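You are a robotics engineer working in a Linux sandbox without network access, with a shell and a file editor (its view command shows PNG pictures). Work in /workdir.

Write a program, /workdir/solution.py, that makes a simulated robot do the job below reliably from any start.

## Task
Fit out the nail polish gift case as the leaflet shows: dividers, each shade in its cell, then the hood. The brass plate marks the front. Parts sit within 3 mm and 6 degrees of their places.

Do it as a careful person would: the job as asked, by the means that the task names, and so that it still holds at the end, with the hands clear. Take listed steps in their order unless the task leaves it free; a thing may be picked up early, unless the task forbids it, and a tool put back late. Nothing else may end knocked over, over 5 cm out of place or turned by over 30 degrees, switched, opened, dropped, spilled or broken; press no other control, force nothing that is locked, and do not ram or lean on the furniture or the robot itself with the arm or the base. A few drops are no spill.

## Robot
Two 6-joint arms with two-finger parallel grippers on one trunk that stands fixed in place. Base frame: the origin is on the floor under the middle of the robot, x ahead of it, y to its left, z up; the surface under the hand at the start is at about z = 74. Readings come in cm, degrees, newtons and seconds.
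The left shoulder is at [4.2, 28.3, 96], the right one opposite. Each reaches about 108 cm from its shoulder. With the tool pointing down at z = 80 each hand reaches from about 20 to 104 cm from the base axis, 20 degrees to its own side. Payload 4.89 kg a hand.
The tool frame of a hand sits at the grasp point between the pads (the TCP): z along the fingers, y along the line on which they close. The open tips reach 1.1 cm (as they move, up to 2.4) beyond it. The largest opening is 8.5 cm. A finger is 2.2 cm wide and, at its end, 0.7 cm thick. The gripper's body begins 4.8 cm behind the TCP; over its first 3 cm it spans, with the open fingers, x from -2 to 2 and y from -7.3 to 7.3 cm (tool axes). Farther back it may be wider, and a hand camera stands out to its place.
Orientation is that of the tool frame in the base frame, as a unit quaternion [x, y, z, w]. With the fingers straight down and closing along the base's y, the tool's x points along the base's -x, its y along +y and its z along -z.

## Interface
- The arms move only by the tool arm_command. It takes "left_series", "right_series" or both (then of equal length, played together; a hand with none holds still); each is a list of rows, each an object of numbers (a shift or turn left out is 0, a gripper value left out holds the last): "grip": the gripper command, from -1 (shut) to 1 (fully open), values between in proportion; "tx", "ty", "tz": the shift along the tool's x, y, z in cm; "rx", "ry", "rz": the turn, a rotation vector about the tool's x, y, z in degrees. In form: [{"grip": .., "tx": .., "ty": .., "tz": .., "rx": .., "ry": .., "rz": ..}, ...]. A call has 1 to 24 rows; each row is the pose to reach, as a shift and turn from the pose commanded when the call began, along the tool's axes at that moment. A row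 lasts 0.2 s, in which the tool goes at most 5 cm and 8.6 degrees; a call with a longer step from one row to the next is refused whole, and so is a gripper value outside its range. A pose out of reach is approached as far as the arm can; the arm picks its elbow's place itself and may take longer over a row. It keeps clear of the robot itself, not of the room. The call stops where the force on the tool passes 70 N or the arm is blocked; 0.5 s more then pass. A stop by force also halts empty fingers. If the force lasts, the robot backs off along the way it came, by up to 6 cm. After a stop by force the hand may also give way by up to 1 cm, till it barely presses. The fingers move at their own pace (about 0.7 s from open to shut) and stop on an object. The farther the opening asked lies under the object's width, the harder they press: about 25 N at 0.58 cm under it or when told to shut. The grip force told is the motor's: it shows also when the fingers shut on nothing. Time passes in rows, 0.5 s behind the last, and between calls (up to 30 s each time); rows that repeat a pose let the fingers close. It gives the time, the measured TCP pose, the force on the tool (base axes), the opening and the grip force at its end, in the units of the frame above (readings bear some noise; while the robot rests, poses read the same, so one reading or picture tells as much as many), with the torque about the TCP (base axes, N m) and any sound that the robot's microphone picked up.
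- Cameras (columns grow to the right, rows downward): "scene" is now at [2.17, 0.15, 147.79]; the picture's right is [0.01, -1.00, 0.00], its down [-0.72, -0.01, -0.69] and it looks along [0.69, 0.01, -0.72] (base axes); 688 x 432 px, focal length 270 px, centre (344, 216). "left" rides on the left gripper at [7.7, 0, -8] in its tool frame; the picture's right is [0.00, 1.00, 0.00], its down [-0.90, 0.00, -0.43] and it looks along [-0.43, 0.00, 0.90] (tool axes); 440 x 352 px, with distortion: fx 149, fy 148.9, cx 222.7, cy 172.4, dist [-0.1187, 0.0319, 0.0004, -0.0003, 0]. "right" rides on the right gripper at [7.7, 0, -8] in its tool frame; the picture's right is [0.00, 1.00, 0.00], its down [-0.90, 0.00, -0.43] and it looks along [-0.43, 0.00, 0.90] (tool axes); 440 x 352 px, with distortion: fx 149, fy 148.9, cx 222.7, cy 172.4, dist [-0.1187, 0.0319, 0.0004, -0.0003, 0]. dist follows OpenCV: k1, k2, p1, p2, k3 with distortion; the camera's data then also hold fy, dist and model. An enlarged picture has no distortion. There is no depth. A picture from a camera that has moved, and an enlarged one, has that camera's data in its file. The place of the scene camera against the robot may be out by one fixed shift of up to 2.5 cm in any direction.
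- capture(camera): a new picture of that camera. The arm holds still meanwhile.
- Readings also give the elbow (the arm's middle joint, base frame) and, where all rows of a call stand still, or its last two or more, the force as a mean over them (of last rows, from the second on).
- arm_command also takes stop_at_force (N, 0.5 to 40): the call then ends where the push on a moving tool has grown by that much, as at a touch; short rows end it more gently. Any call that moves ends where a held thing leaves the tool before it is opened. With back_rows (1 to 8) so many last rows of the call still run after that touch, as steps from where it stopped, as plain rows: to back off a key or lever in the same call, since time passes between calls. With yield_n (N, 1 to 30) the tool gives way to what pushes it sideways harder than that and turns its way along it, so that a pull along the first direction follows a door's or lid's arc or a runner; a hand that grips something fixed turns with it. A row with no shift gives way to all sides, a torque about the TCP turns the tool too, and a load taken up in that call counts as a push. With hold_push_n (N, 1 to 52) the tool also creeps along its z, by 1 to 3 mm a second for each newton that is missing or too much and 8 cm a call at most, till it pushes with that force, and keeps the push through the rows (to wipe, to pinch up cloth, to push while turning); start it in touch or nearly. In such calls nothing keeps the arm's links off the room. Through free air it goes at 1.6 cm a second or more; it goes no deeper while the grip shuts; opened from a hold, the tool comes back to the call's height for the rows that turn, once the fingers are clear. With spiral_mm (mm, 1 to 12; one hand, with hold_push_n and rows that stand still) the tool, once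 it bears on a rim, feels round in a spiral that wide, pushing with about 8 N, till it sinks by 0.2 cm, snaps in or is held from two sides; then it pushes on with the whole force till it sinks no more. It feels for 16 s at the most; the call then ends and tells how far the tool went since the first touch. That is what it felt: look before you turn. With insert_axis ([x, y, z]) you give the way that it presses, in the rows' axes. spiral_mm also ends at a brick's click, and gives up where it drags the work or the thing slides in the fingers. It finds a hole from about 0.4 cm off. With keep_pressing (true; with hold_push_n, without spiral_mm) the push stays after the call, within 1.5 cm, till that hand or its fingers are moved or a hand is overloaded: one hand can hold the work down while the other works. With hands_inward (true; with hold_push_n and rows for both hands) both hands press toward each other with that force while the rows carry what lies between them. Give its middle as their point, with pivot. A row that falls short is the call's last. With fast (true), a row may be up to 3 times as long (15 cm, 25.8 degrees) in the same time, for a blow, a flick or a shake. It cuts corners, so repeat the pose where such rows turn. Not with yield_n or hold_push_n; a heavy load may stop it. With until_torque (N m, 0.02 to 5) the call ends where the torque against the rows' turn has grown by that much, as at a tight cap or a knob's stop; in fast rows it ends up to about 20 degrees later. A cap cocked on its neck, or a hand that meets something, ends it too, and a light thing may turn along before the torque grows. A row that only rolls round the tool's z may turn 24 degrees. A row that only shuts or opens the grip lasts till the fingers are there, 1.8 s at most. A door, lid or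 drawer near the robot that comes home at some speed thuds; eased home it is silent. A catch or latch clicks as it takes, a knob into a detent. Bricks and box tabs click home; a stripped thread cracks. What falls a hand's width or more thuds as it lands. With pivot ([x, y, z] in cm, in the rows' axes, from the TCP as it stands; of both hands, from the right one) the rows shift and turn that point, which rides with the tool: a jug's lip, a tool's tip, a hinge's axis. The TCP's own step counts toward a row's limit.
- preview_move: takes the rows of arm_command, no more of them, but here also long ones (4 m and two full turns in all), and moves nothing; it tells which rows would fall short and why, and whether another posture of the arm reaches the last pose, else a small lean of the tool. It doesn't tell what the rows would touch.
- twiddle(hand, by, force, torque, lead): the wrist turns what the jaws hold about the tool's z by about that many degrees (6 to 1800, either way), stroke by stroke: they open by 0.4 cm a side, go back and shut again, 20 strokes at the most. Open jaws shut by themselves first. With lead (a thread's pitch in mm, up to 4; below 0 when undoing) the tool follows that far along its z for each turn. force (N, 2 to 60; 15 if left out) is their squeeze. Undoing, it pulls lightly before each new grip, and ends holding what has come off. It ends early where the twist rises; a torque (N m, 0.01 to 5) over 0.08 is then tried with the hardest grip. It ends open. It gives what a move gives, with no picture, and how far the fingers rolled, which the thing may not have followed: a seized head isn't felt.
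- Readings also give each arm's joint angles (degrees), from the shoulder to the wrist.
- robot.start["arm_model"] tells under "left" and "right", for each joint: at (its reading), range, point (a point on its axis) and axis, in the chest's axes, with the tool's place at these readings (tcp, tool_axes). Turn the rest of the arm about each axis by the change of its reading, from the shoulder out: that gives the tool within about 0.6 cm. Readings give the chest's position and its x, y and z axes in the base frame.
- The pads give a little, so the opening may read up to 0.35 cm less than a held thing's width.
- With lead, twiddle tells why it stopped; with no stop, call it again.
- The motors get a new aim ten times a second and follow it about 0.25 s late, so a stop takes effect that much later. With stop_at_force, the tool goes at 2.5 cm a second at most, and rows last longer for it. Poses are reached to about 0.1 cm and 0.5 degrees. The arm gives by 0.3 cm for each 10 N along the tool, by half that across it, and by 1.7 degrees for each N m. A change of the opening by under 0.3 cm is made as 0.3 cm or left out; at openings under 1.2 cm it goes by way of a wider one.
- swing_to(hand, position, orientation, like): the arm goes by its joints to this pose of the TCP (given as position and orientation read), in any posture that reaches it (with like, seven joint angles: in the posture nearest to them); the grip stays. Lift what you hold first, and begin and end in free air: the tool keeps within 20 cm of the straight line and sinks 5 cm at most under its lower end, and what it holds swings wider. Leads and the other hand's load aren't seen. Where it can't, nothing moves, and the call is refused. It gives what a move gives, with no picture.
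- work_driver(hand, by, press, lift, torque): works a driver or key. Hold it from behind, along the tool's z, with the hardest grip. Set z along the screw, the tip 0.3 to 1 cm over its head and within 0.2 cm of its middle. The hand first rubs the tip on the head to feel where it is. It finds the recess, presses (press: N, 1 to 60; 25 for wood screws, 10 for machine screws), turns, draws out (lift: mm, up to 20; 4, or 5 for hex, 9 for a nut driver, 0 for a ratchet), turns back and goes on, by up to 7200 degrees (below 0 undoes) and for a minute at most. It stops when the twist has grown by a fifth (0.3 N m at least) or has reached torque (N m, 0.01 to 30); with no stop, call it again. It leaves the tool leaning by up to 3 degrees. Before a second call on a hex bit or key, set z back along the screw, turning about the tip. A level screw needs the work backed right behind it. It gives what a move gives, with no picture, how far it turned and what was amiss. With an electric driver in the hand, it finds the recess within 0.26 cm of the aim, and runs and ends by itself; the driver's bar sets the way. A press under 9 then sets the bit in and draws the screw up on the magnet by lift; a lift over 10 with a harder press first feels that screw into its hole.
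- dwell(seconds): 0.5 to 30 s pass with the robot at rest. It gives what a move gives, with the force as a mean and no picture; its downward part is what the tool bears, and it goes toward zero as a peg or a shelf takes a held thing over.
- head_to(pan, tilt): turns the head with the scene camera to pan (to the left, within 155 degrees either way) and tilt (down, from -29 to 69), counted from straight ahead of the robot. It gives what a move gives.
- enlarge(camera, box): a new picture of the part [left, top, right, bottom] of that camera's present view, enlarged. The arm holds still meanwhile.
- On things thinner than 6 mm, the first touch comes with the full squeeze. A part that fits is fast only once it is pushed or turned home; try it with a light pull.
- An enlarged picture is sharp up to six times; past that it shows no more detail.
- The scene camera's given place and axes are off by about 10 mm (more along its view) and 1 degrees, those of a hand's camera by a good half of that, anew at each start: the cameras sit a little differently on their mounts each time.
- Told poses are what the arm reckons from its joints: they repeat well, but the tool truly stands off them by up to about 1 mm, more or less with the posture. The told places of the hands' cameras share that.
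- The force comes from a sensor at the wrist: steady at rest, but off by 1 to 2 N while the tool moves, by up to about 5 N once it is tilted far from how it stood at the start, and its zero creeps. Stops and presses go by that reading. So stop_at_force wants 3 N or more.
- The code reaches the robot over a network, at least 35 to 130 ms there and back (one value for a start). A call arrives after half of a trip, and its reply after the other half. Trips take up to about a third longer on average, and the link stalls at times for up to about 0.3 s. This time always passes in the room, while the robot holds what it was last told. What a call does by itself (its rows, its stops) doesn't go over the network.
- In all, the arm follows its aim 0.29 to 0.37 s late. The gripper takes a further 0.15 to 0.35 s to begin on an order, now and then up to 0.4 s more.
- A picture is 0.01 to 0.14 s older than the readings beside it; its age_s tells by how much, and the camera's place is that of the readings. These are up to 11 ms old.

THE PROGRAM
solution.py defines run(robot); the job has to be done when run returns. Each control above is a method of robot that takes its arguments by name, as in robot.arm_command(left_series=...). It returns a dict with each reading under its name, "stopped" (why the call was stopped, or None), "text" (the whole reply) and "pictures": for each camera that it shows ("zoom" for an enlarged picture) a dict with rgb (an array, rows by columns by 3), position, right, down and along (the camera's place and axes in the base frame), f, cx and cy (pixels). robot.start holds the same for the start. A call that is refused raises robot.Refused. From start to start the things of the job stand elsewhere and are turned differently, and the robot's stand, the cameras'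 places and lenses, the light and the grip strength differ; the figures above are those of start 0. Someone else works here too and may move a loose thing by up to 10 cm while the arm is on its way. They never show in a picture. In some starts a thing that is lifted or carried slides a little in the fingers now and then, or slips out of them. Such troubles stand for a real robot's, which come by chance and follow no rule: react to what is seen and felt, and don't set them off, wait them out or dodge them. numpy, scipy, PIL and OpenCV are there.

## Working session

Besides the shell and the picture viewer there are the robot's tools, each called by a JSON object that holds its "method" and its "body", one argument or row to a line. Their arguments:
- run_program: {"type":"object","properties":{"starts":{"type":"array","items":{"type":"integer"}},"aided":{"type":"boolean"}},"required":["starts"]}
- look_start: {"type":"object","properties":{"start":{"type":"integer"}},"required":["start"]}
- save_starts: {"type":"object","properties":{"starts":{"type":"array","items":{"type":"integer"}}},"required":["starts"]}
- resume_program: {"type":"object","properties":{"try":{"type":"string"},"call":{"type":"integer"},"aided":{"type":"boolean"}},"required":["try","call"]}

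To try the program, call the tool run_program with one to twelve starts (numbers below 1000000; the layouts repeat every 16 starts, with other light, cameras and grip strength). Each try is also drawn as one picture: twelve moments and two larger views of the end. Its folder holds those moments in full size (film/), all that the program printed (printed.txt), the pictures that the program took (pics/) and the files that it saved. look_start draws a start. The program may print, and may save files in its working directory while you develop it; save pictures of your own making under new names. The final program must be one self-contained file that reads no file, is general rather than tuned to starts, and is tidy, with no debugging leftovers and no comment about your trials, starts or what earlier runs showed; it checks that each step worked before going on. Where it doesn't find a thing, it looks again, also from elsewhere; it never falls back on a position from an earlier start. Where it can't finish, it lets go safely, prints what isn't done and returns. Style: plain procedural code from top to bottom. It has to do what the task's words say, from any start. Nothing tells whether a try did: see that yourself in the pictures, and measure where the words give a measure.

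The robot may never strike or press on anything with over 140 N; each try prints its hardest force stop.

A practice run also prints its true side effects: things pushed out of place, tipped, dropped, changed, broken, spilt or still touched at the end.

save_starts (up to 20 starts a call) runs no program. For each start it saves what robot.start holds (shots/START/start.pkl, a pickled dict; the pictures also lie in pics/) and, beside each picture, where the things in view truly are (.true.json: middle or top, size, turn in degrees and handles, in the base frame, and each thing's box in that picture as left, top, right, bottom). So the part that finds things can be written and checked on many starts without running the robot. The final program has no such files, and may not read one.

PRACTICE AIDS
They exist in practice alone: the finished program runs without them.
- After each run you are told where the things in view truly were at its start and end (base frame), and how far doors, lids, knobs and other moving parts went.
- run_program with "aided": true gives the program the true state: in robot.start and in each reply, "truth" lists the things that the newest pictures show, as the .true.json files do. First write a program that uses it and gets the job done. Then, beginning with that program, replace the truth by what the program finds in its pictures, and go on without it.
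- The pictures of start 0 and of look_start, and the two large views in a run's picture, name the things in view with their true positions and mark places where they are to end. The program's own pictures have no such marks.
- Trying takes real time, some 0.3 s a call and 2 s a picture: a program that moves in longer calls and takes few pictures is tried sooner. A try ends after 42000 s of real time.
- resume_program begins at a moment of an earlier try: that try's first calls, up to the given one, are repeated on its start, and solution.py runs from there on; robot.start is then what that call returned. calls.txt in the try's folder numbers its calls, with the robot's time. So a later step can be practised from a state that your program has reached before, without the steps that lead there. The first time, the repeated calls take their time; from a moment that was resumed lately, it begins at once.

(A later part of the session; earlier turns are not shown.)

```bash
cd /workdir/runs && grep -E "PRINT|TRUE moved clear|TRUE held|sight.*hood False|plan.* w (6|0)|closed|PASSED|DOWN|MISS|HOME|SCORE" 027_start46/dev.txt | cut -c1-150 | head -60
```

```text
[11 t678]   closed 2.17 21.9 [-0.3, 0.1, 0.4]
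[12 t680] PRINT INJECT 72 16 10 70 -72
[18 t696] PRINT hood: dropped on purpose
[21 t703]    TRUE moved clear hood [72.3 15.8 80.4] -161.0 90 from [ 72.4 -46.1  78.4]
[25 t713]   plan hood right [72.51 17.04 86.59] yaw 18.45 tilt 14.91 cost 0.44 w 6.8 stroke None
[30 t721]   sight right hood False [71.36 20.28 80.4 ] yaw -71.54 tilt 89.59
[30 t721] PRINT hood: it is not where it was
[40 t743]   plan hood left [72.42 16.42 86.89] yaw 18.64 tilt 0.95 cost 0.78 w 6.8 stroke None
[44 t754]   plan hood left [72.   16.64 86.67] yaw 18.92 tilt 0.79 cost 0.02 w 6.8 stroke None
[51 t770]   closed 6.76 22.0 [-0.1, 0.0, -0.3]
[57 t787]   closed 2.2 21.6 [1.0, -0.4, 4.0]
[59 t790] PASSED hood [58.05  3.04 92.96] yaw 89.71 tilt 44.95 [[-1.4, -0.7, 4.3], [-1.4, -0.8, 0.3]]
[66 t810] DOWN hood [53.   13.   74.05] yaw 90.00 tilt 0.00
[69 t813]    TRUE moved clear hood [53.  12.9 78.4] -180.0 0 from [72.3 15.8 80.4]
[77 t827]   closed 2.2 22.4 [-0.5, -0.1, 0.2]
[78 t830] PRINT INJECT 66 20 12 20 -60
[84 t843] PRINT hood: dropped on purpose
[87 t850]    TRUE moved clear hood [70.3 25.  78.4] 144.0 0 from [53.  12.9 78.4]
[100 t878]   closed 2.2 22.6 [-0.4, -0.1, 1.0]
[101 t880] PRINT INJECT 75 10 14 40 -80
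[107 t893] PRINT hood: dropped on purpose
[109 t898]    TRUE moved clear hood [74.6  8.4 80.4] 125.0 90 from [70.3 25.  78.4]
[111 t898]   plan hood right [75.47  9.   86.68] yaw -55.60 tilt 0.07 cost 0.98 w 6.8 stroke None
[115 t913]   plan hood right [75.34  8.85 86.6 ] yaw -55.60 tilt 0.87 cost 0.33 w 6.8 stroke None
[121 t928]   closed 6.76 22.0 [-0.8, 0.5, -0.6]
[129 t951]   closed 2.2 21.5 [-1.7, 1.8, -0.6]
[131 t955] PASSED hood [59.19 -2.79 92.78] yaw -155.10 tilt 44.31 [[-2.3, 1.2, 2.5], [-0.6, 0.1, -0.7]]
[138 t975] DOWN hood [53.   13.   74.05] yaw 180.00 tilt 0.00
[149 t993]   closed 2.2 21.9 [-0.3, 0.4, 1.7]
[152 t998]    TRUE held clear hood true-est [ 0.08  0.06 -0.12] dyaw 0.3 tilt 0
[155 t1003]    TRUE held clear hood true-est [ 0.04 -0.02 -0.09] dyaw -0.0 tilt 0
[158 t1011] HOME hood [ 0.03 -0.03 -0.02]
[161 t1014]    TRUE moved clear hood [64.2 -6.3 80.6] 29.0 0 from [74.6  8.4 80.4]
[161 t1014] PRINT hood seated
[164 t1022] SCORE (0.1, 1, 'orange polish') (0.1, 1, 'orange polish') []
```

```bash
cd /workdir; ls dev dev/src; wc -l dev/src/*.py; cat dev/build.sh dev/mk.sh dev/summ.sh; ls runs | tail -20
```

```text
dev:
a.png
b.png
bench.py
bottle.png
build.sh
c.png
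case.png
casez.png
e.py
ed.py
fingers.png
h1.py
held.pkl
held_fit.pkl
hood.png
lib0.py
m0.png
m1.png
m2.png
m3.png
m_bot.py
m_case.py
m_case2.py
m_col.py
m_edges.py
m_hood.py
m_rest.py
meas.py
mk.sh
mont.py
rack.png
rel.py
seat_fit.pkl
src
src_010
src_013
src_014
src_018
src_021
starts.txt
summ.sh
t.py
t1.py
t_base.py
t_div2.py
t_fall.py
t_held.py
t_hood2.py
t_yaw.py
t_yaw2.py
t_yaw3.py
t_yaw4.py
t_yaw5.py
tw.pkl
x_bot.py
x_case.npy
x_drop.py
x_hood.py
x_small.py
x_tmp.py
x_twist.py

dev/src:
a_base.py
b_vision.py
c_motion.py
d_survey.py
e_plan.py
f_job.py
z_dev.py
  330 dev/src/a_base.py
  451 dev/src/b_vision.py
  162 dev/src/c_motion.py
  314 dev/src/d_survey.py
  245 dev/src/e_plan.py
  376 dev/src/f_job.py
  110 dev/src/z_dev.py
 1988 total
#!/bin/bash
cd /workdir/dev
if [ "$1" = final ]; then cat src/[a-y]_*.py > ../solution.py; else cat src/[a-z]_*.py $1 > ../solution.py; fi
python3 -m pyflakes ../solution.py 2>/dev/null; python3 -c "import ast;ast.parse(open('/workdir/solution.py').read())"; wc -l ../solution.py
#!/bin/bash
# mk.sh injection-file "prelude"
cd /workdir/dev; (echo; echo "$2"; cat $1) > x_tmp.py; ./build.sh x_tmp.py
#!/bin/bash
for d in /workdir/runs/$1_start*; do echo "== $(basename $d) $(tail -1 $d/dev.txt | cut -c1-130)"; grep -E "PRINT|MISS|DOWN|STOP.*(force|block)|TRUE moved" $d/dev.txt | grep -v "fitted out" | grep -vE "STOP.*(touch|grown|as was asked)" | grep -v "TRUE moved" | cut -c1-170 | head -${2:-20}; done
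023_start41
023_start42
023_start43
023_start44
023_start45
024_start46
024_start47
024_start48
024_start49
024_start50
024_start51
024_start52
024_start53
024_start54
024_start55
024_start56
024_start57
025_start52
026_start46
027_start46
```

```bash
cd /workdir; cat dev/src/a_base.py dev/src/b_vision.py
```

```text
"""Fit out the nail polish gift case: the dividers, each shade in its cell, then the hood.

Lengths are in cm and angles in degrees. A pose is a 4 x 4 matrix; a thing's own frame lies in the
middle of its foot, with z up. The case's front, where the brass plate sits, faces along its -y.
"""
from itertools import product
from types import SimpleNamespace

import cv2
import numpy as np
from scipy.spatial.transform import Rotation

HANDS = ("right", "left")
UP = np.array([0.0, 0.0, 1.0])
job = SimpleNamespace()


class Setback(Exception):
    """A step did not work out; it may be tried again."""


# ------------------------------------------------------------------ geometry

def unit(v):
    return v / np.linalg.norm(v, axis=-1, keepdims=True)


def wrap(angle, period=360.0):
    return (angle + period / 2) % period - period / 2


def turn(rotvec):
    return cv2.Rodrigues(np.radians(np.asarray(rotvec, float)))[0]


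def rotvec(R):
    return Rotation.from_matrix(R).as_rotvec(degrees=True)


def pose(p=(0, 0, 0), R=np.eye(3)):
    T = np.eye(4)
    T[:3, :3], T[:3, 3] = R, p
    return T


def upright(x, y, z, yaw=0.0):
    return pose((x, y, z), turn(yaw * UP))


def inverse(T):
    return pose(-T[:3, :3].T @ T[:3, 3], T[:3, :3].T)


def apply(T, points):
    return np.asarray(points) @ T[:3, :3].T + T[:3, 3]


def raised(T, dz):
    return pose((0, 0, dz)) @ T


def backed(T, distance):
    return T @ pose((0, 0, -distance))


def yaw_of(T):
    return np.degrees(np.arctan2(-T[0, 1], T[1, 1]))


def bearing(direction):
    return np.degrees(np.arctan2(direction[1], direction[0]))


def distance_between(A, B):
    return np.linalg.norm(A[:3, 3] - B[:3, 3])


def angle_between(A, B):
    return np.degrees(np.arccos(np.clip((np.sum(A[:3, :3] * B[:3, :3]) - 1) / 2, -1, 1)))


def pointing_down(yaw, tilt=0.0):
    """A tool orientation with level closing line; a positive tilt lifts the camera's side."""
    return turn(yaw * UP) @ np.diag([-1.0, 1.0, -1.0]) @ turn([0, tilt, 0])


def grid(xs, ys, zs):
    return np.stack(np.meshgrid(xs, ys, zs, indexing="ij"), -1).reshape(-1, 3).astype(float)


def square(half, z):
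    return np.array([[half, half, z], [-half, half, z], [-half, -half, z], [half, -half, z]])


def circle(radius, z, count=24):
    a = np.arange(count) * 2 * np.pi / count
    return np.c_[radius * np.cos(a), radius * np.sin(a), np.full(count, z)]


def rounded_square(half, radius, z):
    rim = circle(radius, z, 8)
    return np.vstack([rim + corner for corner in square(half - radius, 0)])


def solid(x0, x1, y0, y1, z0, z1, rounding=0.0):
    return [(x0 + x1) / 2, (y0 + y1) / 2, (z0 + z1) / 2,
            abs(x1 - x0) / 2, abs(y1 - y0) / 2, abs(z1 - z0) / 2, rounding]


def gap(points, T, solids):
    """Distance of each point from the nearest of a thing's solids; below zero inside one."""
    d = np.abs(apply(inverse(T), points)[..., None, :] - solids[:, :3]) - solids[:, 3:6]
    dx, dy, dz = d[..., 0] + solids[:, 6], d[..., 1] + solids[:, 6], d[..., 2]
    flat = np.hypot(np.maximum(dx, 0), np.maximum(dy, 0)) + np.minimum(np.maximum(dx, dy), 0) - solids[:, 6]
    return (np.hypot(np.maximum(flat, 0), np.maximum(dz, 0)) + np.minimum(np.maximum(flat, dz), 0)).min(-1)


# ------------------------------------------------------------------ the parts

TABLE_MIDDLE, TABLE_REACH = np.array([79.0, -6.0]), np.array([40, 66])
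CASE_FLOOR, CASE_LEDGE, CASE_RIM = 0.6, 2.2, 3.2
GROOVE, CELL, CAP_DISC = 1.82, 3.65, 0.61
RACK_FLOOR, RACK_SLOTS = 0.6, (-6, -2, 2, 6)
LEAFLET_LEAN = pose(R=turn([0, 30, 0]))
# The cells' shades, from the back row to the front one and from left to right.
SHADES = (("red", "orange", "yellow"), ("pink", "white", "green"), ("purple", "blue", "teal"))

# Hue and its tolerance, then the ranges of saturation and of brightness (the table's is 1).
PAINTS = {
    "red": (357, 11, 0.46, 2, 0.3, 9), "orange": (21, 9, 0.6, 2, 0.66, 9), "yellow": (49, 10, 0.42, 2, 0.6, 9),
    "pink": (338, 13, 0.2, 0.6, 0.7, 9), "white": (0, 999, -1, 0.14, 1.06, 9), "green": (122, 22, 0.28, 2, 0.3, 9),
    "purple": (273, 18, 0.3, 2, 0.3, 9), "blue": (228, 16, 0.35, 2, 0.3, 9), "teal": (180, 18, 0.35, 2, 0.3, 9),
    "rose": (354, 14, 0.16, 0.55, 0.5, 9), "cream": (38, 14, 0.1, 0.36, 0.66, 9), "wood": (22, 14, 0.22, 0.8, 0.1, 0.95),
    "brass": (45, 13, 0.34, 2, 0.3, 9), "black": (0, 999, -1, 0.45, -1, 0.42), "grey": (0, 999, -1, 0.14, 0.55, 1.3),
    "paper": (0, 999, -1, 0.17, 1.15, 9), "veiled brass": (48, 12, 0.16, 2, 0.3, 9),
}

# Outside the case the glossy rim of a dark shade mirrors the table, so its colour ends inside its outline.
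DARK_SHADES, RIM = ("red", "orange", "green", "purple", "blue", "teal"), 0.065

# Convex pieces that make up each outline, with their paint; None is the thing's own paint.
PIECES = {
    "case": [(np.vstack([square(6.46, 0), square(6.46, 2.2)]), None),
             (np.vstack([square(6.08, 1), square(6.08, 3.16)]), None)],
    "divider": [(np.vstack([grid([-5.5, 5.5], [-0.2, 0.2], [0.15, 2.85]),
                            grid([-5.43, 5.43], [-0.195, 0.195], [0.01, 2.99])]), None)],
    "bottle": [(np.vstack([rounded_square(1.35, 0.48, 0), rounded_square(1.5, 0.48, 0.18),
                           rounded_square(1.5, 0.48, 3.29), rounded_square(1.24, 0.48, 3.74)]), None),
               (np.vstack([circle(0.777, 3.8), circle(0.73, 7.45)]), "black")],
    "hood": [(np.vstack([square(6.44, 0), square(6.44, 6.8)]), "glass"),
             (np.vstack([circle(1.2, 6.83), circle(1.2, 6.93)]), None),
             (np.vstack([circle(1.09, 7.1), circle(1.09, 8.7)]), None)],
    "leaflet": [(apply(LEAFLET_LEAN, grid([0], [-21.15, 21.15], [0.2, 30.4])), None)],
}
PIECES["knob"] = PIECES["hood"][1:]
PIECES["face"] = [(grid([-5.5, 5.5], [-0.2], [0, 3]), None)]

SOLIDS = {kind: np.array(solids) for kind, solids in {
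    "case": [solid(-6.46, 6.46, -6.46, 6.46, 0, CASE_FLOOR),
             solid(-6.46, 6.46, 5.28, 6.2, 0, CASE_RIM), solid(-6.46, 6.46, -5.28, -6.2, 0, CASE_RIM),
             solid(5.28, 6.2, -6.46, 6.46, 0, CASE_RIM), solid(-5.28, -6.2, -6.46, 6.46, 0, CASE_RIM)],
    "divider": [solid(-5.5, 5.5, -0.2, 0.2, 0, 3)],
    "bottle": [solid(-1.5, 1.5, -1.5, 1.5, 0, 3.7, 0.48), solid(-0.78, 0.78, -0.78, 0.78, 3.7, 7.5, 0.78)],
    "hood": [solid(-6.44, 6.44, -6.44, 6.44, 0, 6.8), solid(-1.1, 1.1, -1.1, 1.1, 6.8, 8.8, 1.1)],
    "rack": [solid(-6, 6, -8.6, 8.6, -2, RACK_FLOOR)] + [solid(-4.8, 4.8, y - 0.75, y + 0.75, 0, 1.3) for y in RACK_SLOTS],
    "leaflet": [solid(-1, 25, -22.5, 22.5, -2, 31.5)],
}.items()}

# Points at which a thing shows a paint (weight above zero) or does not (below zero).
PROBES = {
    "case": [(np.vstack([grid([-5.8, 5.8], np.linspace(-5.8, 5.8, 7), [1.2, 3.2]),
                         grid(np.linspace(-5.8, 5.8, 7), [-5.8, 5.8], [1.2, 3.2])]), None, 1.0),
             (np.vstack([grid([-7.8, 7.8], np.linspace(-6, 6, 4), [0, 3.2]),
                         grid(np.linspace(-6, 6, 4), [-7.8, 7.8], [0, 3.2])]), None, -0.8)],
    "divider": [(grid([-5, -3.8, -2.6, -1, 0, 1, 2.6, 3.8, 5], [0], [1.3, 2.1, 2.9]), None, 1.0),
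                (grid([-6.3, 6.3], [0], [1.3, 2.9]), None, -0.6),
                (grid([-4, 0, 4], [-0.6, 0.6], [3.1]), None, -0.5)],
    "fallen divider": [(grid([-5, -3.5, -0.8, 0.8, 3.5, 5], [-1, 0, 1], [0.4]), None, 1.0),
                       (grid([-6.4, 6.4], [-1, 1], [0.4]), None, -0.6),
                       (grid([-4, 0, 4], [-2.3, 2.3], [0.4]), None, -0.4)],
    "bottle": [(np.vstack([grid([-1.15, 1.15], [0.3], [0.8, 1.9, 3]),
                           grid([-0.6, 0, 0.6], [1.1], [0.8, 1.9, 3])]), None, 1.0),
               (grid([-0.4, 0, 0.4], [0.6], [4.6, 5.6, 6.6]), "black", 0.8),
               (grid([-2.6, 2.6], [0], [0.8, 1.9, 3]), None, -0.6)],
    "fallen bottle": [(grid([-1.2, -0.1, 1], [-0.9, 0, 0.9], [2.9]), None, 1.0),
                      (grid([3.4, 4.3, 5.2], [-0.3, 0.3], [1.8]), "black", 0.85),
                      (np.vstack([grid([-1, 1], [-3.2, 3.2], [1.5]), grid([-3.6], [-1, 1], [1.5])]), None, -0.6)],
    "hood": [(np.vstack([circle(0.75, 8.7, 6), circle(0.75, 7.4, 6)]), None, 1.0),
             (circle(2.6, 7.6, 12), "grey", 0.9), (grid([-0.3, 0.3], [-1.6, -2.4], [8.7]), "black", -0.8)],
    "leaflet": [(apply(LEAFLET_LEAN, np.vstack([grid([0], [-20.2, 20.2], np.linspace(1, 29, 8)),
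                                                grid([0], np.linspace(-19, 19, 10), [1, 29.7])])), None, 1.0),
                (apply(LEAFLET_LEAN, np.vstack([grid([0], [-22.5, 22.5], np.linspace(1, 29, 8)),
                                                grid([0], np.linspace(-19, 19, 10), [-1.2, 31.8])])), None, -0.9)],
}


def add_thing(name, kind, paint, home=None):
    """A new record of a thing; its home is its place in the case as the leaflet shows it."""
    job.things[name] = SimpleNamespace(name=name, kind=kind, paint=paint, home=home, T=None, seat=None, hand=None, grip=None,
                                       lying=False, astray=False, not_at=[], plan=None, failed=[], misses=0)
    return job.things[name]


def pose_of(thing):
    """Where a thing is: in a hand, in its seat in the case, or on its own; None if unknown."""
    if thing.hand:
        return tool(thing.hand) @ inverse(thing.grip)
    if thing.seat is not None:
        return job.case.T @ thing.seat
    return thing.T


def fallen(T):
    return bool(T[2, 2] < 0.7)


def middle_of(thing):
    return SOLIDS[thing.kind][-1, [2, 5]].sum() / 2 * UP


def long_axis(thing, T):
    return T[:3, 0 if thing.kind == "divider" else 2]


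def obstacles(skip=()):
    """The pose and solids of every known thing that no hand holds."""
    found, skipped = [], [thing.name for thing in skip]
    for thing in job.things.values():
        if thing.name not in skipped and not thing.hand and pose_of(thing) is not None:
            T = pose_of(thing)
            found.append((T @ LEAFLET_LEAN if thing.kind == "leaflet" else T, SOLIDS[thing.kind]))
    return found


def held_by(hand):
    return next((thing for thing in job.things.values() if thing.hand == hand), None)


# ------------------------------------------------------------------ the robot's body

OPEN_WIDTH = 8.5
LONGEST_SPAN = 80.9
ROLL_LIMIT = 166.0
CAMERA_PLACE = pose((7.6, 0, -8), turn([0, -25.6, 0]) @ turn([0, 0, 90]))


def call(control, **arguments):
    """Use one of the robot's controls and keep its readings."""
    try:
        reply = getattr(job.robot, control)(**arguments)
    except job.robot.Refused as refusal:
        raise Setback(f"{control} was refused: {refusal}") from refusal
    job.reading.update(reply)
    return reply


def tool(hand):
    reading = job.reading
    return pose(reading[hand + "_position"], Rotation.from_quat(reading[hand + "_orientation"]).as_matrix())


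def other(hand):
    return HANDS[1 - HANDS.index(hand)]


def opening(hand):
    return job.reading[hand + "_width"]


def fingertip(width):
    """How far the fingertips reach beyond the TCP at this opening."""
    return 2.4 - 5.7 + np.sqrt(5.7 ** 2 - (width / 2 - 0.6) ** 2)


def hand_solids(width):
    """The hand as boxes in the tool frame; the first four are the ends of the fingers."""
    tip, y = fingertip(width), width / 2
    rows = [(1.1, y, y + 0.8, tip - 2.4, tip), (1.1, y, y + 1.35, tip - 4.0, tip - 2.4),
            (1.9, y + 0.2, y + 2.7, tip - 5.8, tip - 4.0), (2.0, y, 5.2 + y / 2, -8.0, tip - 5.8)]
    boxes = [solid(-x, x, side * y0, side * y1, z0, z1) for x, y0, y1, z0, z1 in rows for side in (1, -1)]
    return np.array(boxes + [solid(-2, 2, -3, 3, -8, -4.8), solid(-3.2, 3.2, -6.8, 6.8, -11, -6.6),
                             solid(-4.2, 4.2, -4.2, 4.2, -19, -11), solid(3, 10.8, -2.4, 2.4, -12.5, -7.0)])


def hand_skin(width):
    """Points on the hand's surface, and the room that each should keep from other things."""
    width = round(width, 1)
    if width not in job.skins:
        points, room = [], []
        for i, box in enumerate(hand_solids(width)):
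            spacing = 0.6 if i < 4 else 1.4
            inner = grid(*[np.linspace(-1, 1, int(2 * half / spacing) + 2) for half in box[3:6]])
            inner = inner[np.abs(inner).max(1) > 0.999]
            points.append(box[:3] + inner * box[3:6])
            room.append(np.full(len(inner), 0.15 if i < 4 else 0.6))
        job.skins[width] = np.vstack(points), np.concatenate(room)
    return job.skins[width]


def arm_shape(hand, T):
    """The distance from shoulder to wrist, the arm's heading, the wrist's roll and the wrist's joints."""
    side = 1 if hand == "right" else -1
    x, z = T[:3, 0], T[:3, 2]
    centre = T[:3, 3] - 24.2 * z
    reach = centre - job.shoulder[hand]
    heading = np.arctan2(reach[1], reach[0]) - side * np.arcsin(min(1.0, 13.4 / np.hypot(*reach[:2])))
    across = np.array([-np.sin(heading), np.cos(heading), 0.0])
    out = unit(np.cross(z, across))
    joints = np.array([centre, centre - 10 * out, centre - 10 * out - side * 13.4 * across])
    roll = np.arctan2(np.cross(out, x) @ z, -out @ x)
    return np.linalg.norm(joints[2] - job.shoulder[hand]), np.degrees(heading), np.degrees(roll), joints


def reachable(hand, T):
    span, _, roll, _ = arm_shape(hand, T)
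    return 30 < span < LONGEST_SPAN and abs(roll) < ROLL_LIMIT


def clearance(hand, T, width, others):
    """The room to spare between hand and wrist at this pose, and the table and the other things."""
    skin, room = hand_skin(width)
    points = np.vstack([apply(T, skin), arm_shape(hand, T)[3]])
    room = np.r_[room, 8.0, 8.0, 8.0]
    least = (points[:, 2] - job.table - room).min()
    for place, solids in others:
        size = np.linalg.norm(np.abs(solids[:, :3]) + solids[:, 3:6], axis=1).max()
        near = np.linalg.norm(points - place[:3, 3], axis=1) - room < size + 2
        if near.any():
            least = min(least, (gap(points[near], place, solids) - room[near]).min())
    return least


# ------------------------------------------------------------------ pictures

def eye(view):
    return view.told @ job.mount[view.camera]


def project(view, points, camera_pose=None):
    """Pixel places and depths of points."""
    q = apply(inverse(eye(view) if camera_pose is None else camera_pose), points)
    depth = np.maximum(q[..., 2], 0.1)
    x, y = q[..., 0] / depth, q[..., 1] / depth
    k1, k2, p1, p2, k3 = view.dist
    r2 = x * x + y * y
    bend = 1 + r2 * (k1 + r2 * (k2 + r2 * k3))
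    flat = np.stack([x * bend + 2 * p1 * x * y + p2 * (r2 + 2 * x * x),
                     y * bend + 2 * p2 * x * y + p1 * (r2 + 2 * y * y)], -1)
    return flat * view.focal + view.centre, depth


def on_plane(view, pixels, z):
    """The points at height z that these pixels show."""
    flat = (np.asarray(pixels, float) - view.centre) / view.focal
    flat = cv2.undistortPoints(flat.reshape(-1, 1, 2), np.eye(3), view.dist).reshape(-1, 2)
    camera = eye(view)
    rays = np.c_[flat, np.ones(len(flat))] @ camera[:3, :3].T
    return camera[:3, 3] + rays * ((z - camera[2, 3]) / np.minimum(rays[:, 2:], -1e-3))
< truncated lines 359-514 >
...[5.3, y + 1.3, 3.15]]), 0.2 * outward, "brink"))
                edges.append((*apply(side, [[5.58, y - 1.3, 3.17], [5.58, y + 1.3, 3.17]]), 0.2 * outward, "seam"))
            if 0 < unit(camera - 6.46 * outward) @ outward < 0.1:
                edges.append((*apply(side, [[6.46, -6.2, 2.2], [6.46, 6.2, 2.2]]), -0.2 * outward, "own"))
        if kind == "hood" and camera @ outward < 4.5:
            edges.append((*apply(side, [[6.16, -6, 6.3], [6.16, 6, 6.3]]), -0.2 * UP, "glass"))
            edges.append((*apply(side, [[6.16, -6, 0], [6.16, 6, 0]]), 0.2 * UP, "glass"))
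    return edges


def mirrors(camera, a, b):
    """Whether an edge bounds a wall of the case that is seen at so flat an angle that it mirrors the table."""
    walls = [axis for axis in (0, 1) if a[axis] == b[axis] and min(a[2], b[2]) < 2]
    return any(0 < unit(camera - (a + b) / 2)[axis] * np.sign(a[axis]) < 0.07 for axis in walls)


def outline(view, thing, T):
    """Points along the thing's visible edges: their places in its frame, outward normals and paints."""
    pieces, camera = PIECES[thing.kind], apply(inverse(T), eye(view)[:3, 3])
    shapes = [project(view, apply(T, vertices))[0].astype(np.float32) for vertices, _ in pieces]
    hulls = [cv2.convexHull(shape, returnPoints=False)[:, 0] for shape in shapes]
    edges = [(v[i], v[j], 0.1 * (v.mean(0) - (v[i] + v[j]) / 2), paint or thing.paint, k)
             for k, (v, paint) in enumerate(pieces) for i, j in zip(hulls[k], np.roll(hulls[k], -1))
             if not (thing.kind == "case" and mirrors(camera, v[i], v[j]))]
    edges += [(*edge, -1) for edge in inner_edges(thing.kind, camera)]
    first, last, inward, paints, piece = map(np.array, zip(*edges))
    along = project(view, apply(T, last))[0] - project(view, apply(T, first))[0]
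    length = np.minimum(np.linalg.norm(along, axis=1), 1500) + 1e-6
    if thing.kind in ("divider", "face"):
        # Only a lying divider's ends show how it is rolled, so they count for more.
        length *= np.where(fallen(T) & (np.abs(last - first)[:, 0] < 1), 4, 1.33)
    marks = np.arange(1.5, length.sum(), 4.0)
    which = np.searchsorted(np.cumsum(length), marks)
    points = last[which] + ((np.cumsum(length)[which] - marks) / length[which])[:, None] * (first - last)[which]
    pixels = project(view, apply(T, points))[0]
    normals = unit(along[which] @ [[0, -1], [1, 0]])
    normals *= np.sign(np.sum(normals * (pixels - project(view, apply(T, points + inward[which]))[0]), axis=1))[:, None]
    keep = in_picture(view, pixels, 5)
    for k, (_, paint) in enumerate(pieces):
        if paint != "glass":
            covered = [cv2.pointPolygonTest(shapes[k][hulls[k]], tuple(pixel), True) > -0.5 for pixel in pixels]
            keep &= ~np.array(covered, bool) | (piece[which] == k) | ((piece[which] < 0) & (thing.kind != "hood"))
    if keep.any():
        keep[keep] = ~hidden(view, apply(T, points[keep]), thing)
    return points[keep], normals[keep], paints[which][keep]


def crisp(view, thing, T, points):
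    """Which outline points are sharp; a dark bottle's wall, seen at a flat angle, fades into the table."""
    slant = unit(apply(inverse(T), eye(view)[:3, 3]) - points)[:, :2] * np.sign(points[:, :2])
    fading = ((np.abs(points[:, :2]) > 1.2) & (slant > 0) & (slant < 0.5)).any(1)
    return ~fading | (thing.paint not in DARK_SHADES)


def edge_scores(view, thing, paint, lines, rgb):
    """Along lines across an edge: how sharply the picture changes, and how well that suits the edge's paint."""
    light = rgb.mean(2)
    strength = np.linalg.norm(rgb[:, 7:-5] - rgb[:, 5:-7], axis=2)
    if paint == "glass":
        strength = np.maximum(light[:, 7:-5] - light[:, 5:-7], 0)
        return strength, 3 * np.minimum(strength, np.clip(light[:, 10:-2] - light[:, 2:-10], 0, 0.06))
    match = sample(likeness(view, paint if paint in PAINTS else thing.paint), lines)
    inside, outside = np.maximum(match[:, :-12], match[:, 3:-9]), match[:, 12:]
    if paint == "seam":
        strength = np.maximum(np.minimum(light[:, 2:-10], light[:, 10:-2]) - light[:, 6:-6], 0)
        return strength, 1.5 * strength * inside
    if paint == "brink":
        outside = outside * np.clip(4 * light[:, 12:] / (light[:, :-12] + 0.01) - 2.8, 0, 1)
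    if paint == "disc":
        inside = outside = np.clip(4 * rgb[:, 10:-2].max(2) / (rgb[:, 2:-10].max(2) + 0.01) - 2, 0, 1)
        inside = 1 - inside
    return strength, strength * (0.1 + inside) * (1.1 - outside)


def edge_marks(view, thing, T, window):
    """Look across the expected outline, up to `window` cm each way, for the edges in the picture."""
    points, normals, paints = outline(view, thing, T)
    if len(points) < 12:
        return None
    pixels, depth = project(view, apply(T, points))
    rim = RIM * (thing.paint in DARK_SHADES and thing.seat is None)
    reach = np.ceil(max((window + rim) * view.focal[0] / depth.mean(), 2.0))
    steps = np.arange(-reach - 3, reach + 3.1, 0.5)
    lines = pixels[:, None] + steps[:, None] * normals[:, None]
    tangents = (normals @ [[0, 1], [-1, 0]])[:, None]
    rgb = np.mean([sample(view.rgb, lines + side * tangents) for side in (-2, 0, 2)], axis=0)
    strength, score = np.zeros((2, len(points), len(steps) - 12), np.float32)
    for paint in set(paints):
        rows = paints == paint
        strength[rows], score[rows] = edge_scores(view, thing, paint, lines[rows], rgb[rows])
    rows, last = np.arange(len(points)), score.shape[1] - 2
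    k = np.clip((score * (1 - 0.5 * (steps[6:-6] / reach) ** 2)).argmax(1), 1, last)
    for _ in range(3):
        k = np.clip(k + (strength[rows, k + 1] > strength[rows, k]) - (strength[rows, k - 1] > strength[rows, k]), 1, last)
    before, peak, after = strength[rows, k - 1], strength[rows, k], strength[rows, k + 1]
    k = k + np.clip(0.5 * (before - after) / np.minimum(before - 2 * peak + after, -1e-9), -1, 1)
    scale = depth / view.focal[0]
    shift = k / 2 - reach + rim * (paints == thing.paint) / scale
    found = score.max(1) > 0.018
    if found.sum() < 10:
        return None
    return SimpleNamespace(view=view, points=points[found], normals=normals[found], expected=len(points),
                           pixels=(pixels + shift[:, None] * normals)[found], scale=scale[found],
                           votes=np.clip((score[found] - 0.015) / 0.07, 0, 1), column=k[found],
                           crisp=crisp(view, thing, T, points[found]))


def misfit(marks, T, mount=None):
    """How far, in cm, the thing's outline at pose T lies from each edge mark."""
    camera = None if mount is None else marks.view.told @ mount
    return np.sum((project(marks.view, apply(T, marks.points), camera)[0] - marks.pixels) * marks.normals, 1) * marks.scale


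def support(marks, T, mount=None):
    """The share of the outline that has an edge right on it."""
    return np.sum(np.abs(misfit(marks, T, mount)) < np.maximum(0.04, 0.8 * marks.scale)) / marks.expected


def slopes(errors, x):
    r = errors(x)
    return r, np.stack([(errors(x + 1e-3 * e) - r) / 1e-3 for e in np.eye(len(x))], 1)


def solve(errors, x, spread, tolerance, trust):
    """Robust least squares; x is drawn toward zero as a guess with this spread."""
    for _ in range(4):
        r, J = slopes(errors, x)
        weight = trust / len(r) / (1 + (r / tolerance) ** 2) ** 1.5
        x = x - np.linalg.solve(J.T @ (weight[:, None] * J) + np.diag(1 / spread ** 2), J.T @ (weight * r) + x / spread ** 2)
    return x


def vote(marks, errors, x, spread, window):
    """Among many changes of x, ever closer round the best ones, the one that lays the outline on most edges."""
    r, J = slopes(errors, x)
    scatter = np.minimum(spread, 0.5 * window / (np.percentile(np.abs(J), 90, axis=0) + 1e-6))
    chance = np.random.default_rng(0)
    best = np.zeros((1, 6))
    for level in (1.0, 0.4, 0.2, 0.1, 0.05):
        trials = np.vstack([best, chance.choice(best, 700) + chance.normal(size=(700, 6)) * scatter * level])
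        pooled = cv2.dilate(marks.votes, np.ones((1, 2 * int(0.5 * level * window / marks.scale.mean()) + 1), np.uint8))
        columns = np.clip(marks.column + 2 * (r + trials @ J.T) / marks.scale + 0.5, 0, pooled.shape[1] - 1).astype(int)
        total = pooled[np.arange(len(r)), columns].mean(1) - 0.004 * np.sum(((x + trials) / spread) ** 2, axis=1)
        best = trials[np.argsort(-total)[:40]]
    return x + best[0]


def nudged(T, frame, x):
    """T after a shift and a turn given in another frame."""
    return frame @ pose(x[:3], turn(x[3:6])) @ inverse(frame) @ T


STANDING = np.array([2, 2, 0.03, 0.05, 0.05, 20])
LEANING = np.array([2, 2, 0.05, 2, 1.5, 20])
KNOB = SimpleNamespace(name="hood", kind="knob", paint="brass")


def shows_paint(view, thing, T):
    """Whether a divider's paint shows along its top; by its outline alone it is just like a rib of the rack."""
    points = apply(T, grid(np.linspace(-5, 5, 11), [0], [1.5 if fallen(T) else 2.95]))
    pixels = project(view, points)[0]
    pixels = pixels[in_picture(view, pixels) & ~hidden(view, points, thing)]
    return not len(pixels) or sample(likeness(view, thing.paint), pixels).mean() > 0.25


def refine(view, thing, T, window, spread=STANDING, frame=None):
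    """Fit the thing's outline to the picture, beginning near T; gives the outline's support and the pose."""
    frame = pose(T[:3, 3]) if frame is None else frame
    x, spread = np.zeros(6), np.asarray(spread, float)
    for width in (window, 0.45 * window, 0.11, 0.08):
        marks = edge_marks(view, thing, nudged(T, frame, x), width)
        if marks is None:
            return 0.0, T

        def errors(x):
            return misfit(marks, nudged(T, frame, x))

        if width > 0.11:
            x = vote(marks, errors, x, spread, width)
        else:
            x = solve(lambda x: errors(x) * marks.crisp, x, spread, 0.3 * width, 6e4)
    T = nudged(T, frame, x)
    return support(marks, T) * (thing.kind != "divider" or shows_paint(view, thing, T)), T


def best_fit(fits):
    return max(fits, key=lambda fit: fit[0])


def refine_any_yaw(view, thing, T, window, spread=STANDING):
    """As refine, for a square thing whose yaw is not known."""
    if thing.kind == "hood":
        T = refine(view, KNOB, T, window, spread * [1, 1, 1, 1, 1, 1e-3])[1]
        return best_fit(refine(view, thing, T @ upright(0, 0, 0, yaw), 0.7, np.minimum(spread, [0.1, 0.1, 9, 9, 9, 20]),
                               pose(T[:3, 3])) for yaw in range(0, 90, 9))
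    return best_fit(refine(view, thing, T @ upright(0, 0, 0, yaw), window, spread) for yaw in (0, 30, 60))


# ------------------------------------------------------------------ finding a dropped hood

KNOB_MIDDLE = 7.8 * UP
BOX_EDGES = [(i, i // 4 * 4 + (i + 1) % 4) for i in range(8)] + [(i, i + 4) for i in range(4)]


def line_maps(view):
    """For twelve directions, how plainly each pixel lies on a straight edge, however faint."""
    dy, dx = np.gradient(np.log(cv2.GaussianBlur(view.rgb.mean(2), (0, 0), 0.8) + 0.1))
    maps = []
    for c, s, _ in circle(1, 0)[:12]:
        end = np.round([7 * c, 7 * s]).astype(int)
        stroke = cv2.line(np.zeros((15, 15), np.float32), (7 + end).tolist(), (7 - end).tolist(), 1)
        across, along = (cv2.filter2D(g, -1, stroke / stroke.sum()) for g in (c * dy - s * dx, abs(c * dx + s * dy)))
        maps.append(np.clip((abs(across) - 2 * along) / 0.005, 0, 1))
    return maps


def tumbled(view, maps, ray):
    """Of all poses of the hood with its knob on this ray, the one that lays its edges on most lines."""
    camera, chance = eye(view)[:3, 3], np.random.default_rng(0)
    R, lift = Rotation.random(16000, chance), 8 * chance.uniform(size=16000) ** 5
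    for tolerance in (0.6, 0.4, 0.25, 0.15, 0.1, 0.1):
        arms = (PIECES["hood"][0][0] - KNOB_MIDDLE) @ R.as_matrix().transpose(0, 2, 1)
        depth = (job.table + abs(lift) - arms[..., 2].min(1) - camera[2]) / ray[2]
        knobs = camera + depth[:, None] * ray
        ends = (knobs[:, None] + arms)[:, BOX_EDGES]
        pixels = project(view, ends[:, :, :1] + np.linspace(0.06, 0.94, 8)[:, None] * np.diff(ends, axis=2))[0]
        run = pixels[:, :, -1:] - pixels[:, :, :1]
        direction = np.round(np.degrees(np.arctan2(run[..., 1], run[..., 0])) / 15).astype(int) % 12
        size = 2 * int(tolerance * view.focal[0] / max(np.median(depth), 10)) + 1
        near = [cv2.dilate(lines, np.ones((size, size), np.uint8)) for lines in maps]
        near = np.array([cv2.blur(lines, (size, size)) - cv2.blur(lines, (5 * size + 20,) * 2) for lines in near])
        x, y = np.moveaxis(np.clip(pixels + 0.5, 0, view.size - 1).astype(int), -1, 0)
        best = np.argsort(-(near[direction, y, x] * in_picture(view, pixels)).mean((1, 2)))[:200]
        picks = np.r_[best, chance.choice(best, 3000)]
        jitter = np.vstack([np.zeros((200, 4)), chance.normal(size=(3000, 4)) * tolerance])
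        R, lift = Rotation.from_rotvec(6 * jitter[:, :3], degrees=True) * R[picks], lift[picks] + jitter[:, 3]
    return pose(knobs[best[0]], R[0].as_matrix()) @ pose(-KNOB_MIDDLE)


def knob_rays(view):
    """The camera's rays to the few patches on the table that look most like the hood's knob."""
    camera, match = eye(view)[:3, 3], likeness(view, "veiled brass")
    radius = view.focal[0] / max(np.linalg.norm(on_plane(view, [view.size / 2], job.table + 6) - camera), 12)
    patch = cv2.GaussianBlur(match, (0, 0), 0.7 * radius) - cv2.GaussianBlur(match, (0, 0), 2 * radius)
    peaks = np.argwhere((patch == cv2.dilate(patch, np.ones((int(3 * radius) + 3,) * 2, np.uint8))) & (patch > 0.12))
    if not len(peaks):
        return []
    spots = on_plane(view, peaks[np.argsort(-patch[tuple(peaks.T)]), ::-1], job.table + 4)
    return unit(spots[np.all(abs(spots[:, :2] - TABLE_MIDDLE) < TABLE_REACH, axis=1)][:4] - camera)


def borne(T):
    """Whether the hood at this pose touches the table or a thing, and cuts into none."""
    box = grid(np.linspace(-6.4, 6.4, 17), np.linspace(-6.4, 6.4, 17), np.linspace(0, 6.8, 9))
    skin = apply(T, np.vstack([box[(abs(box[:, :2]).max(1) > 6.3) | (box[:, 2] > 6.7)], circle(1.1, 8.8)]))
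    gaps = [gap(skin, place, solids).min() for place, solids in obstacles(skip=[job.hood])]
    return abs(min(skin[:, 2].min() - job.table, *gaps)) < 0.7


def fit_hood(view, *guesses):
    """The support and pose of the hood, however it has come to rest."""
    maps = line_maps(view)
    fits = [refine(view, job.hood, T, 0.4, [0.5, 0.5, 0.5, 3, 3, 3], T @ pose(middle_of(job.hood)))
            for T in [*guesses, *(tumbled(view, maps, ray) for ray in knob_rays(view))]]
    share, T = best_fit([(0.0, np.eye(4))] + [fit for fit in fits if fit[0] > 0.45 and borne(fit[1])])
    if T[2, 2] > 0.999 and abs(T[2, 3] - job.table) < 0.5:
        T = refine(view, job.hood, upright(*apply(T, KNOB_MIDDLE)[:2], job.table, yaw_of(T)), 0.4)[1]
    return share, T
```

```bash
cd /workdir; sed -n 25,190p dev/src/b_vision.py
```

```text
    flat = cv2.undistortPoints(flat.reshape(-1, 1, 2), np.eye(3), view.dist).reshape(-1, 2)
    camera = eye(view)
    rays = np.c_[flat, np.ones(len(flat))] @ camera[:3, :3].T
    return camera[:3, 3] + rays * ((z - camera[2, 3]) / np.minimum(rays[:, 2:], -1e-3))


def in_picture(view, pixels, margin=0):
    return np.all((pixels > margin) & (pixels < view.size - 1 - margin), axis=-1)


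def sample(image, pixels):
    flat = np.clip(pixels, -9, 9999).reshape(-1, 2).astype(np.float32)
    padded = np.vstack([flat, np.zeros((-len(flat) % 1024, 2), np.float32)]).reshape(-1, 1024, 2)
    values = cv2.remap(image, padded, None, cv2.INTER_LINEAR)
    return values.reshape(-1, *image.shape[2:])[:len(flat)].reshape(pixels.shape[:-1] + image.shape[2:])


def lens(picture, camera):
    axes = Rotation.from_matrix(np.c_[picture["right"], picture["down"], picture["along"]]).as_matrix()
    return SimpleNamespace(
        camera=camera, told=pose(picture["position"], axes), size=np.array(picture["rgb"].shape[1::-1]),
        focal=np.array([picture["f"], picture.get("fy", picture["f"])], float),
        centre=np.array([picture["cx"], picture["cy"]]) - 0.5, dist=np.array(picture.get("dist", np.zeros(5)), float))


def make_view(picture, camera):
    """A picture with its camera's data, its colours scaled so that the table is a grey of brightness 1."""
    view = lens(picture, camera)
    rgb = cv2.GaussianBlur(picture["rgb"].astype(np.float32), (0, 0), 0.7)
    pixels = grid(np.arange(4, view.size[0] - 2, 8), np.arange(4, view.size[1] - 2, 8), [0])[:, :2]
    spots, colours = on_plane(view, pixels, job.table), sample(rgb, pixels)
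    plain = (np.ptp(colours, axis=1) < 0.24 * colours.max(1)) & (colours.max(1) > 75)
    tabletop = plain & (spots[:, 0] > 40) & (spots[:, 0] < 100) & (np.abs(spots[:, 1]) < 60)
    chosen = tabletop if tabletop.sum() > 40 else plain
    view.rgb = rgb / (np.median(colours[chosen], axis=0) if chosen.any() else 150)
    view.hsv = cv2.cvtColor(view.rgb, cv2.COLOR_RGB2HSV)
    view.maps = {}
    view.tool = tool(camera) if camera in HANDS else None
    view.width = opening(camera) if camera in HANDS else None
    view.beside_fingers = np.ones(rgb.shape[:2], np.uint8)
    for box in hand_solids(view.width)[:6] if camera in HANDS else ():
        pixels = project(view, apply(view.tool, box[:3] + box[3:6] * grid((-1, 1), (-1, 1), (-1, 1))))[0]
        cv2.fillConvexPoly(view.beside_fingers, cv2.convexHull(pixels.astype(np.int32)), 0)
    return view


def wide_view(camera):
    return make_view(call("capture", camera=camera)["pictures"][camera], camera)


def close_view(camera, points, margin):
    """An enlarged picture of these points with a margin round them."""
    present = SimpleNamespace(**vars(job.lens[camera]))
    if camera in HANDS:
        present.told = tool(camera) @ CAMERA_PLACE
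    pixels, depth = project(present, points)
    middle = (pixels.min(0) + pixels.max(0)) / 2
    half = np.maximum(np.ptp(pixels, axis=0) / 2 + margin * present.focal / depth.mean(), present.size / 12)
    low = np.clip(middle - half, 0, present.size * 5 / 6)
    high = np.clip(middle + half, present.size / 6, present.size)
    reply = call("enlarge", camera=camera, box=[int(round(v)) for v in (*low, *high)])
    return make_view(reply["pictures"]["zoom"], camera)


def corners(thing, T=None):
    return apply(pose_of(thing) if T is None else T, np.vstack([piece for piece, _ in PIECES[thing.kind]]))


def likeness(view, paint):
    """For each pixel, from 0 to 1, how well it matches a paint."""
    if paint not in view.maps:
        hue, spread, s0, s1, v0, v1 = PAINTS[paint]
        h, s, v = np.moveaxis(view.hsv, -1, 0)
        margins = [(spread - np.abs(wrap(h - hue))) / 6, (s - s0) / 0.1, (s1 - s) / 0.1, (v - v0) / 0.14, (v1 - v) / 0.14]
        match = np.prod([np.clip(0.5 + m, 0, 1) for m in margins], axis=0)
        view.maps[paint] = (match * view.beside_fingers if paint == "black" else match).astype(np.float32)
    return view.maps[paint]


def hidden(view, points, thing):
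    """Which points the hand or another thing hides from this camera."""
    camera = eye(view)[:3, 3]
    rays = points[:, None] + unit(camera - points)[:, None] * np.arange(0.35, 11, 0.4)[:, None]
    blockers = obstacles(skip=(thing, job.hood, job.leaflet, job.rack))
    covered = np.zeros(len(points), bool)
    if view.tool is not None:
        load = held_by(view.camera)
        if load and load is not thing and load is not job.hood:
            blockers.append((view.tool @ inverse(load.grip), SOLIDS[load.kind]))
        near = camera + unit(points - camera)[:, None] * np.arange(4, 15, 0.5)[:, None]
        ahead = np.arange(4, 15, 0.5) < np.linalg.norm(points - camera, axis=1)[:, None]
        covered |= ((gap(near, view.tool, hand_solids(view.width)[:-1]) < 0.08) & ahead).any(1)
    low, high = rays.min((0, 1)) - 12, rays.max((0, 1)) + 12
    for place, solids in blockers:
        if np.all((place[:3, 3] > low) & (place[:3, 3] < high)):
            covered |= (gap(rays, place, solids) < 0.1).any(1)
    return covered


# ------------------------------------------------------------------ finding things

# How things may rest: the spacing of the spots and the yaws to try, and the thing's pose on such a spot.
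# Yaw None faces the camera.
STANCES = {
    "case": (1.0, range(0, 90, 8), pose()), "divider": (0.25, range(0, 180, 4), pose()),
    "bottle": (0.4, (None,), pose()), "hood": (0.4, (None,), pose()), "leaflet": (1.0, range(-24, 25, 4), pose()),
    "fallen bottle": (0.4, range(0, 360, 12), pose((-1.87, 0, 1.5), turn([0, 90, 0]) @ turn([0, 0, 180]))),
    "fallen divider": (0.35, range(0, 180, 5), pose((0, -1.5, 0.2), turn([-90, 0, 0]))),
}

# The height of a fallen part's middle, its roll and its pitch: first flat on the table, then propped up.
RESTS = {"bottle": [(1.5, 0, 0), (1.92, 45, 0), (2.1, 0, 10), (2.6, 0, 20), (3.1, 0, 30), (3.0, 45, 20)],
         "divider": [(0.2, 0, 0), (0.5, 10, 0), (0.5, -10, 0), (1.25, 20, 0), (1.25, -20, 0), (1.0, 0, 0), (1.5, 0, 0)]}


def scan(view, stance, paint, spots, yaw):
    """How much the picture looks as if a thing of this paint rested on each spot."""
    toward = eye(view)[:3, 3] - spots
    a = np.arctan2(-toward[:, :1], toward[:, 1:2]) if yaw is None else np.full((1, 1), np.radians(yaw))
    score = np.ones(len(spots))
    for points, own_paint, weight in PROBES[stance]:
        x, y, z = points.T
        offsets = np.stack([np.cos(a) * x - np.sin(a) * y, np.sin(a) * x + np.cos(a) * y, 0 * a + z], -1)
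        match = sample(likeness(view, own_paint or paint), project(view, spots[:, None] + offsets)[0]).mean(1)
        score *= 1 - abs(weight) * (1 - match if weight > 0 else match)
    return score


def best_spot(view, thing, stance, spots):
    """The best score and pose of a thing among the spots that are in the picture."""
    _, yaws, rest = STANCES[stance]
    middles = spots + PROBES[stance][0][0][:, 2].mean() * UP
    pixels = project(view, middles)[0]
    keep = in_picture(view, pixels)
    if len(yaws) > 20:
        keep &= sample(likeness(view, thing.paint), pixels) > 0.2
    if thing.kind == "divider" and keep.any():
        keep[keep] = ~hidden(view, middles[keep], thing)
    spots = spots[keep]
    if not len(spots):
        return 0.0, None
    table = np.array([scan(view, stance, thing.paint, spots, yaw) for yaw in yaws])
    scores = table.max(0)
    i = scores.argmax()
    top = (scores >= 0.95 * scores[i]) & (np.linalg.norm(spots - spots[i], axis=1) < 1.6)
    return scores[i], upright(*spots[top].mean(0), yaws[table[:, i].argmax()] or 0.0) @ rest


def inner_edges(kind, camera):
    """Edges within a thing's outline: their ends, a step toward the side that shows the paint, and the paint."""
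    if kind == "bottle":
        disc = circle(CAP_DISC, 7.46, 12) if camera[2] > 9 else []
        return [(a, b, -0.2 * a * [1, 1, 0], "disc") for a, b in zip(disc, np.roll(disc, 1, 0))]
    edges = []
    for quarter in range(4):
        side = upright(0, 0, 0, 90 * quarter)
        outward = side[:3, 0]
        if kind == "case" and np.linalg.norm(camera) < 50:
            for y in (-CELL, 0, CELL):
                edges.append((*apply(side, [[5.3, y - 1.3, 3.15], [5.3, y + 1.3, 3.15]]), 0.2 * outward, "brink"))
                edges.append((*apply(side, [[5.58, y - 1.3, 3.17], [5.58, y + 1.3, 3.17]]), 0.2 * outward, "seam"))
            if 0 < unit(camera - 6.46 * outward) @ outward < 0.1:
                edges.append((*apply(side, [[6.46, -6.2, 2.2], [6.46, 6.2, 2.2]]), -0.2 * outward, "own"))
        if kind == "hood" and camera @ outward < 4.5:
            edges.append((*apply(side, [[6.16, -6, 6.3], [6.16, 6, 6.3]]), -0.2 * UP, "glass"))
            edges.append((*apply(side, [[6.16, -6, 0], [6.16, 6, 0]]), 0.2 * UP, "glass"))
```

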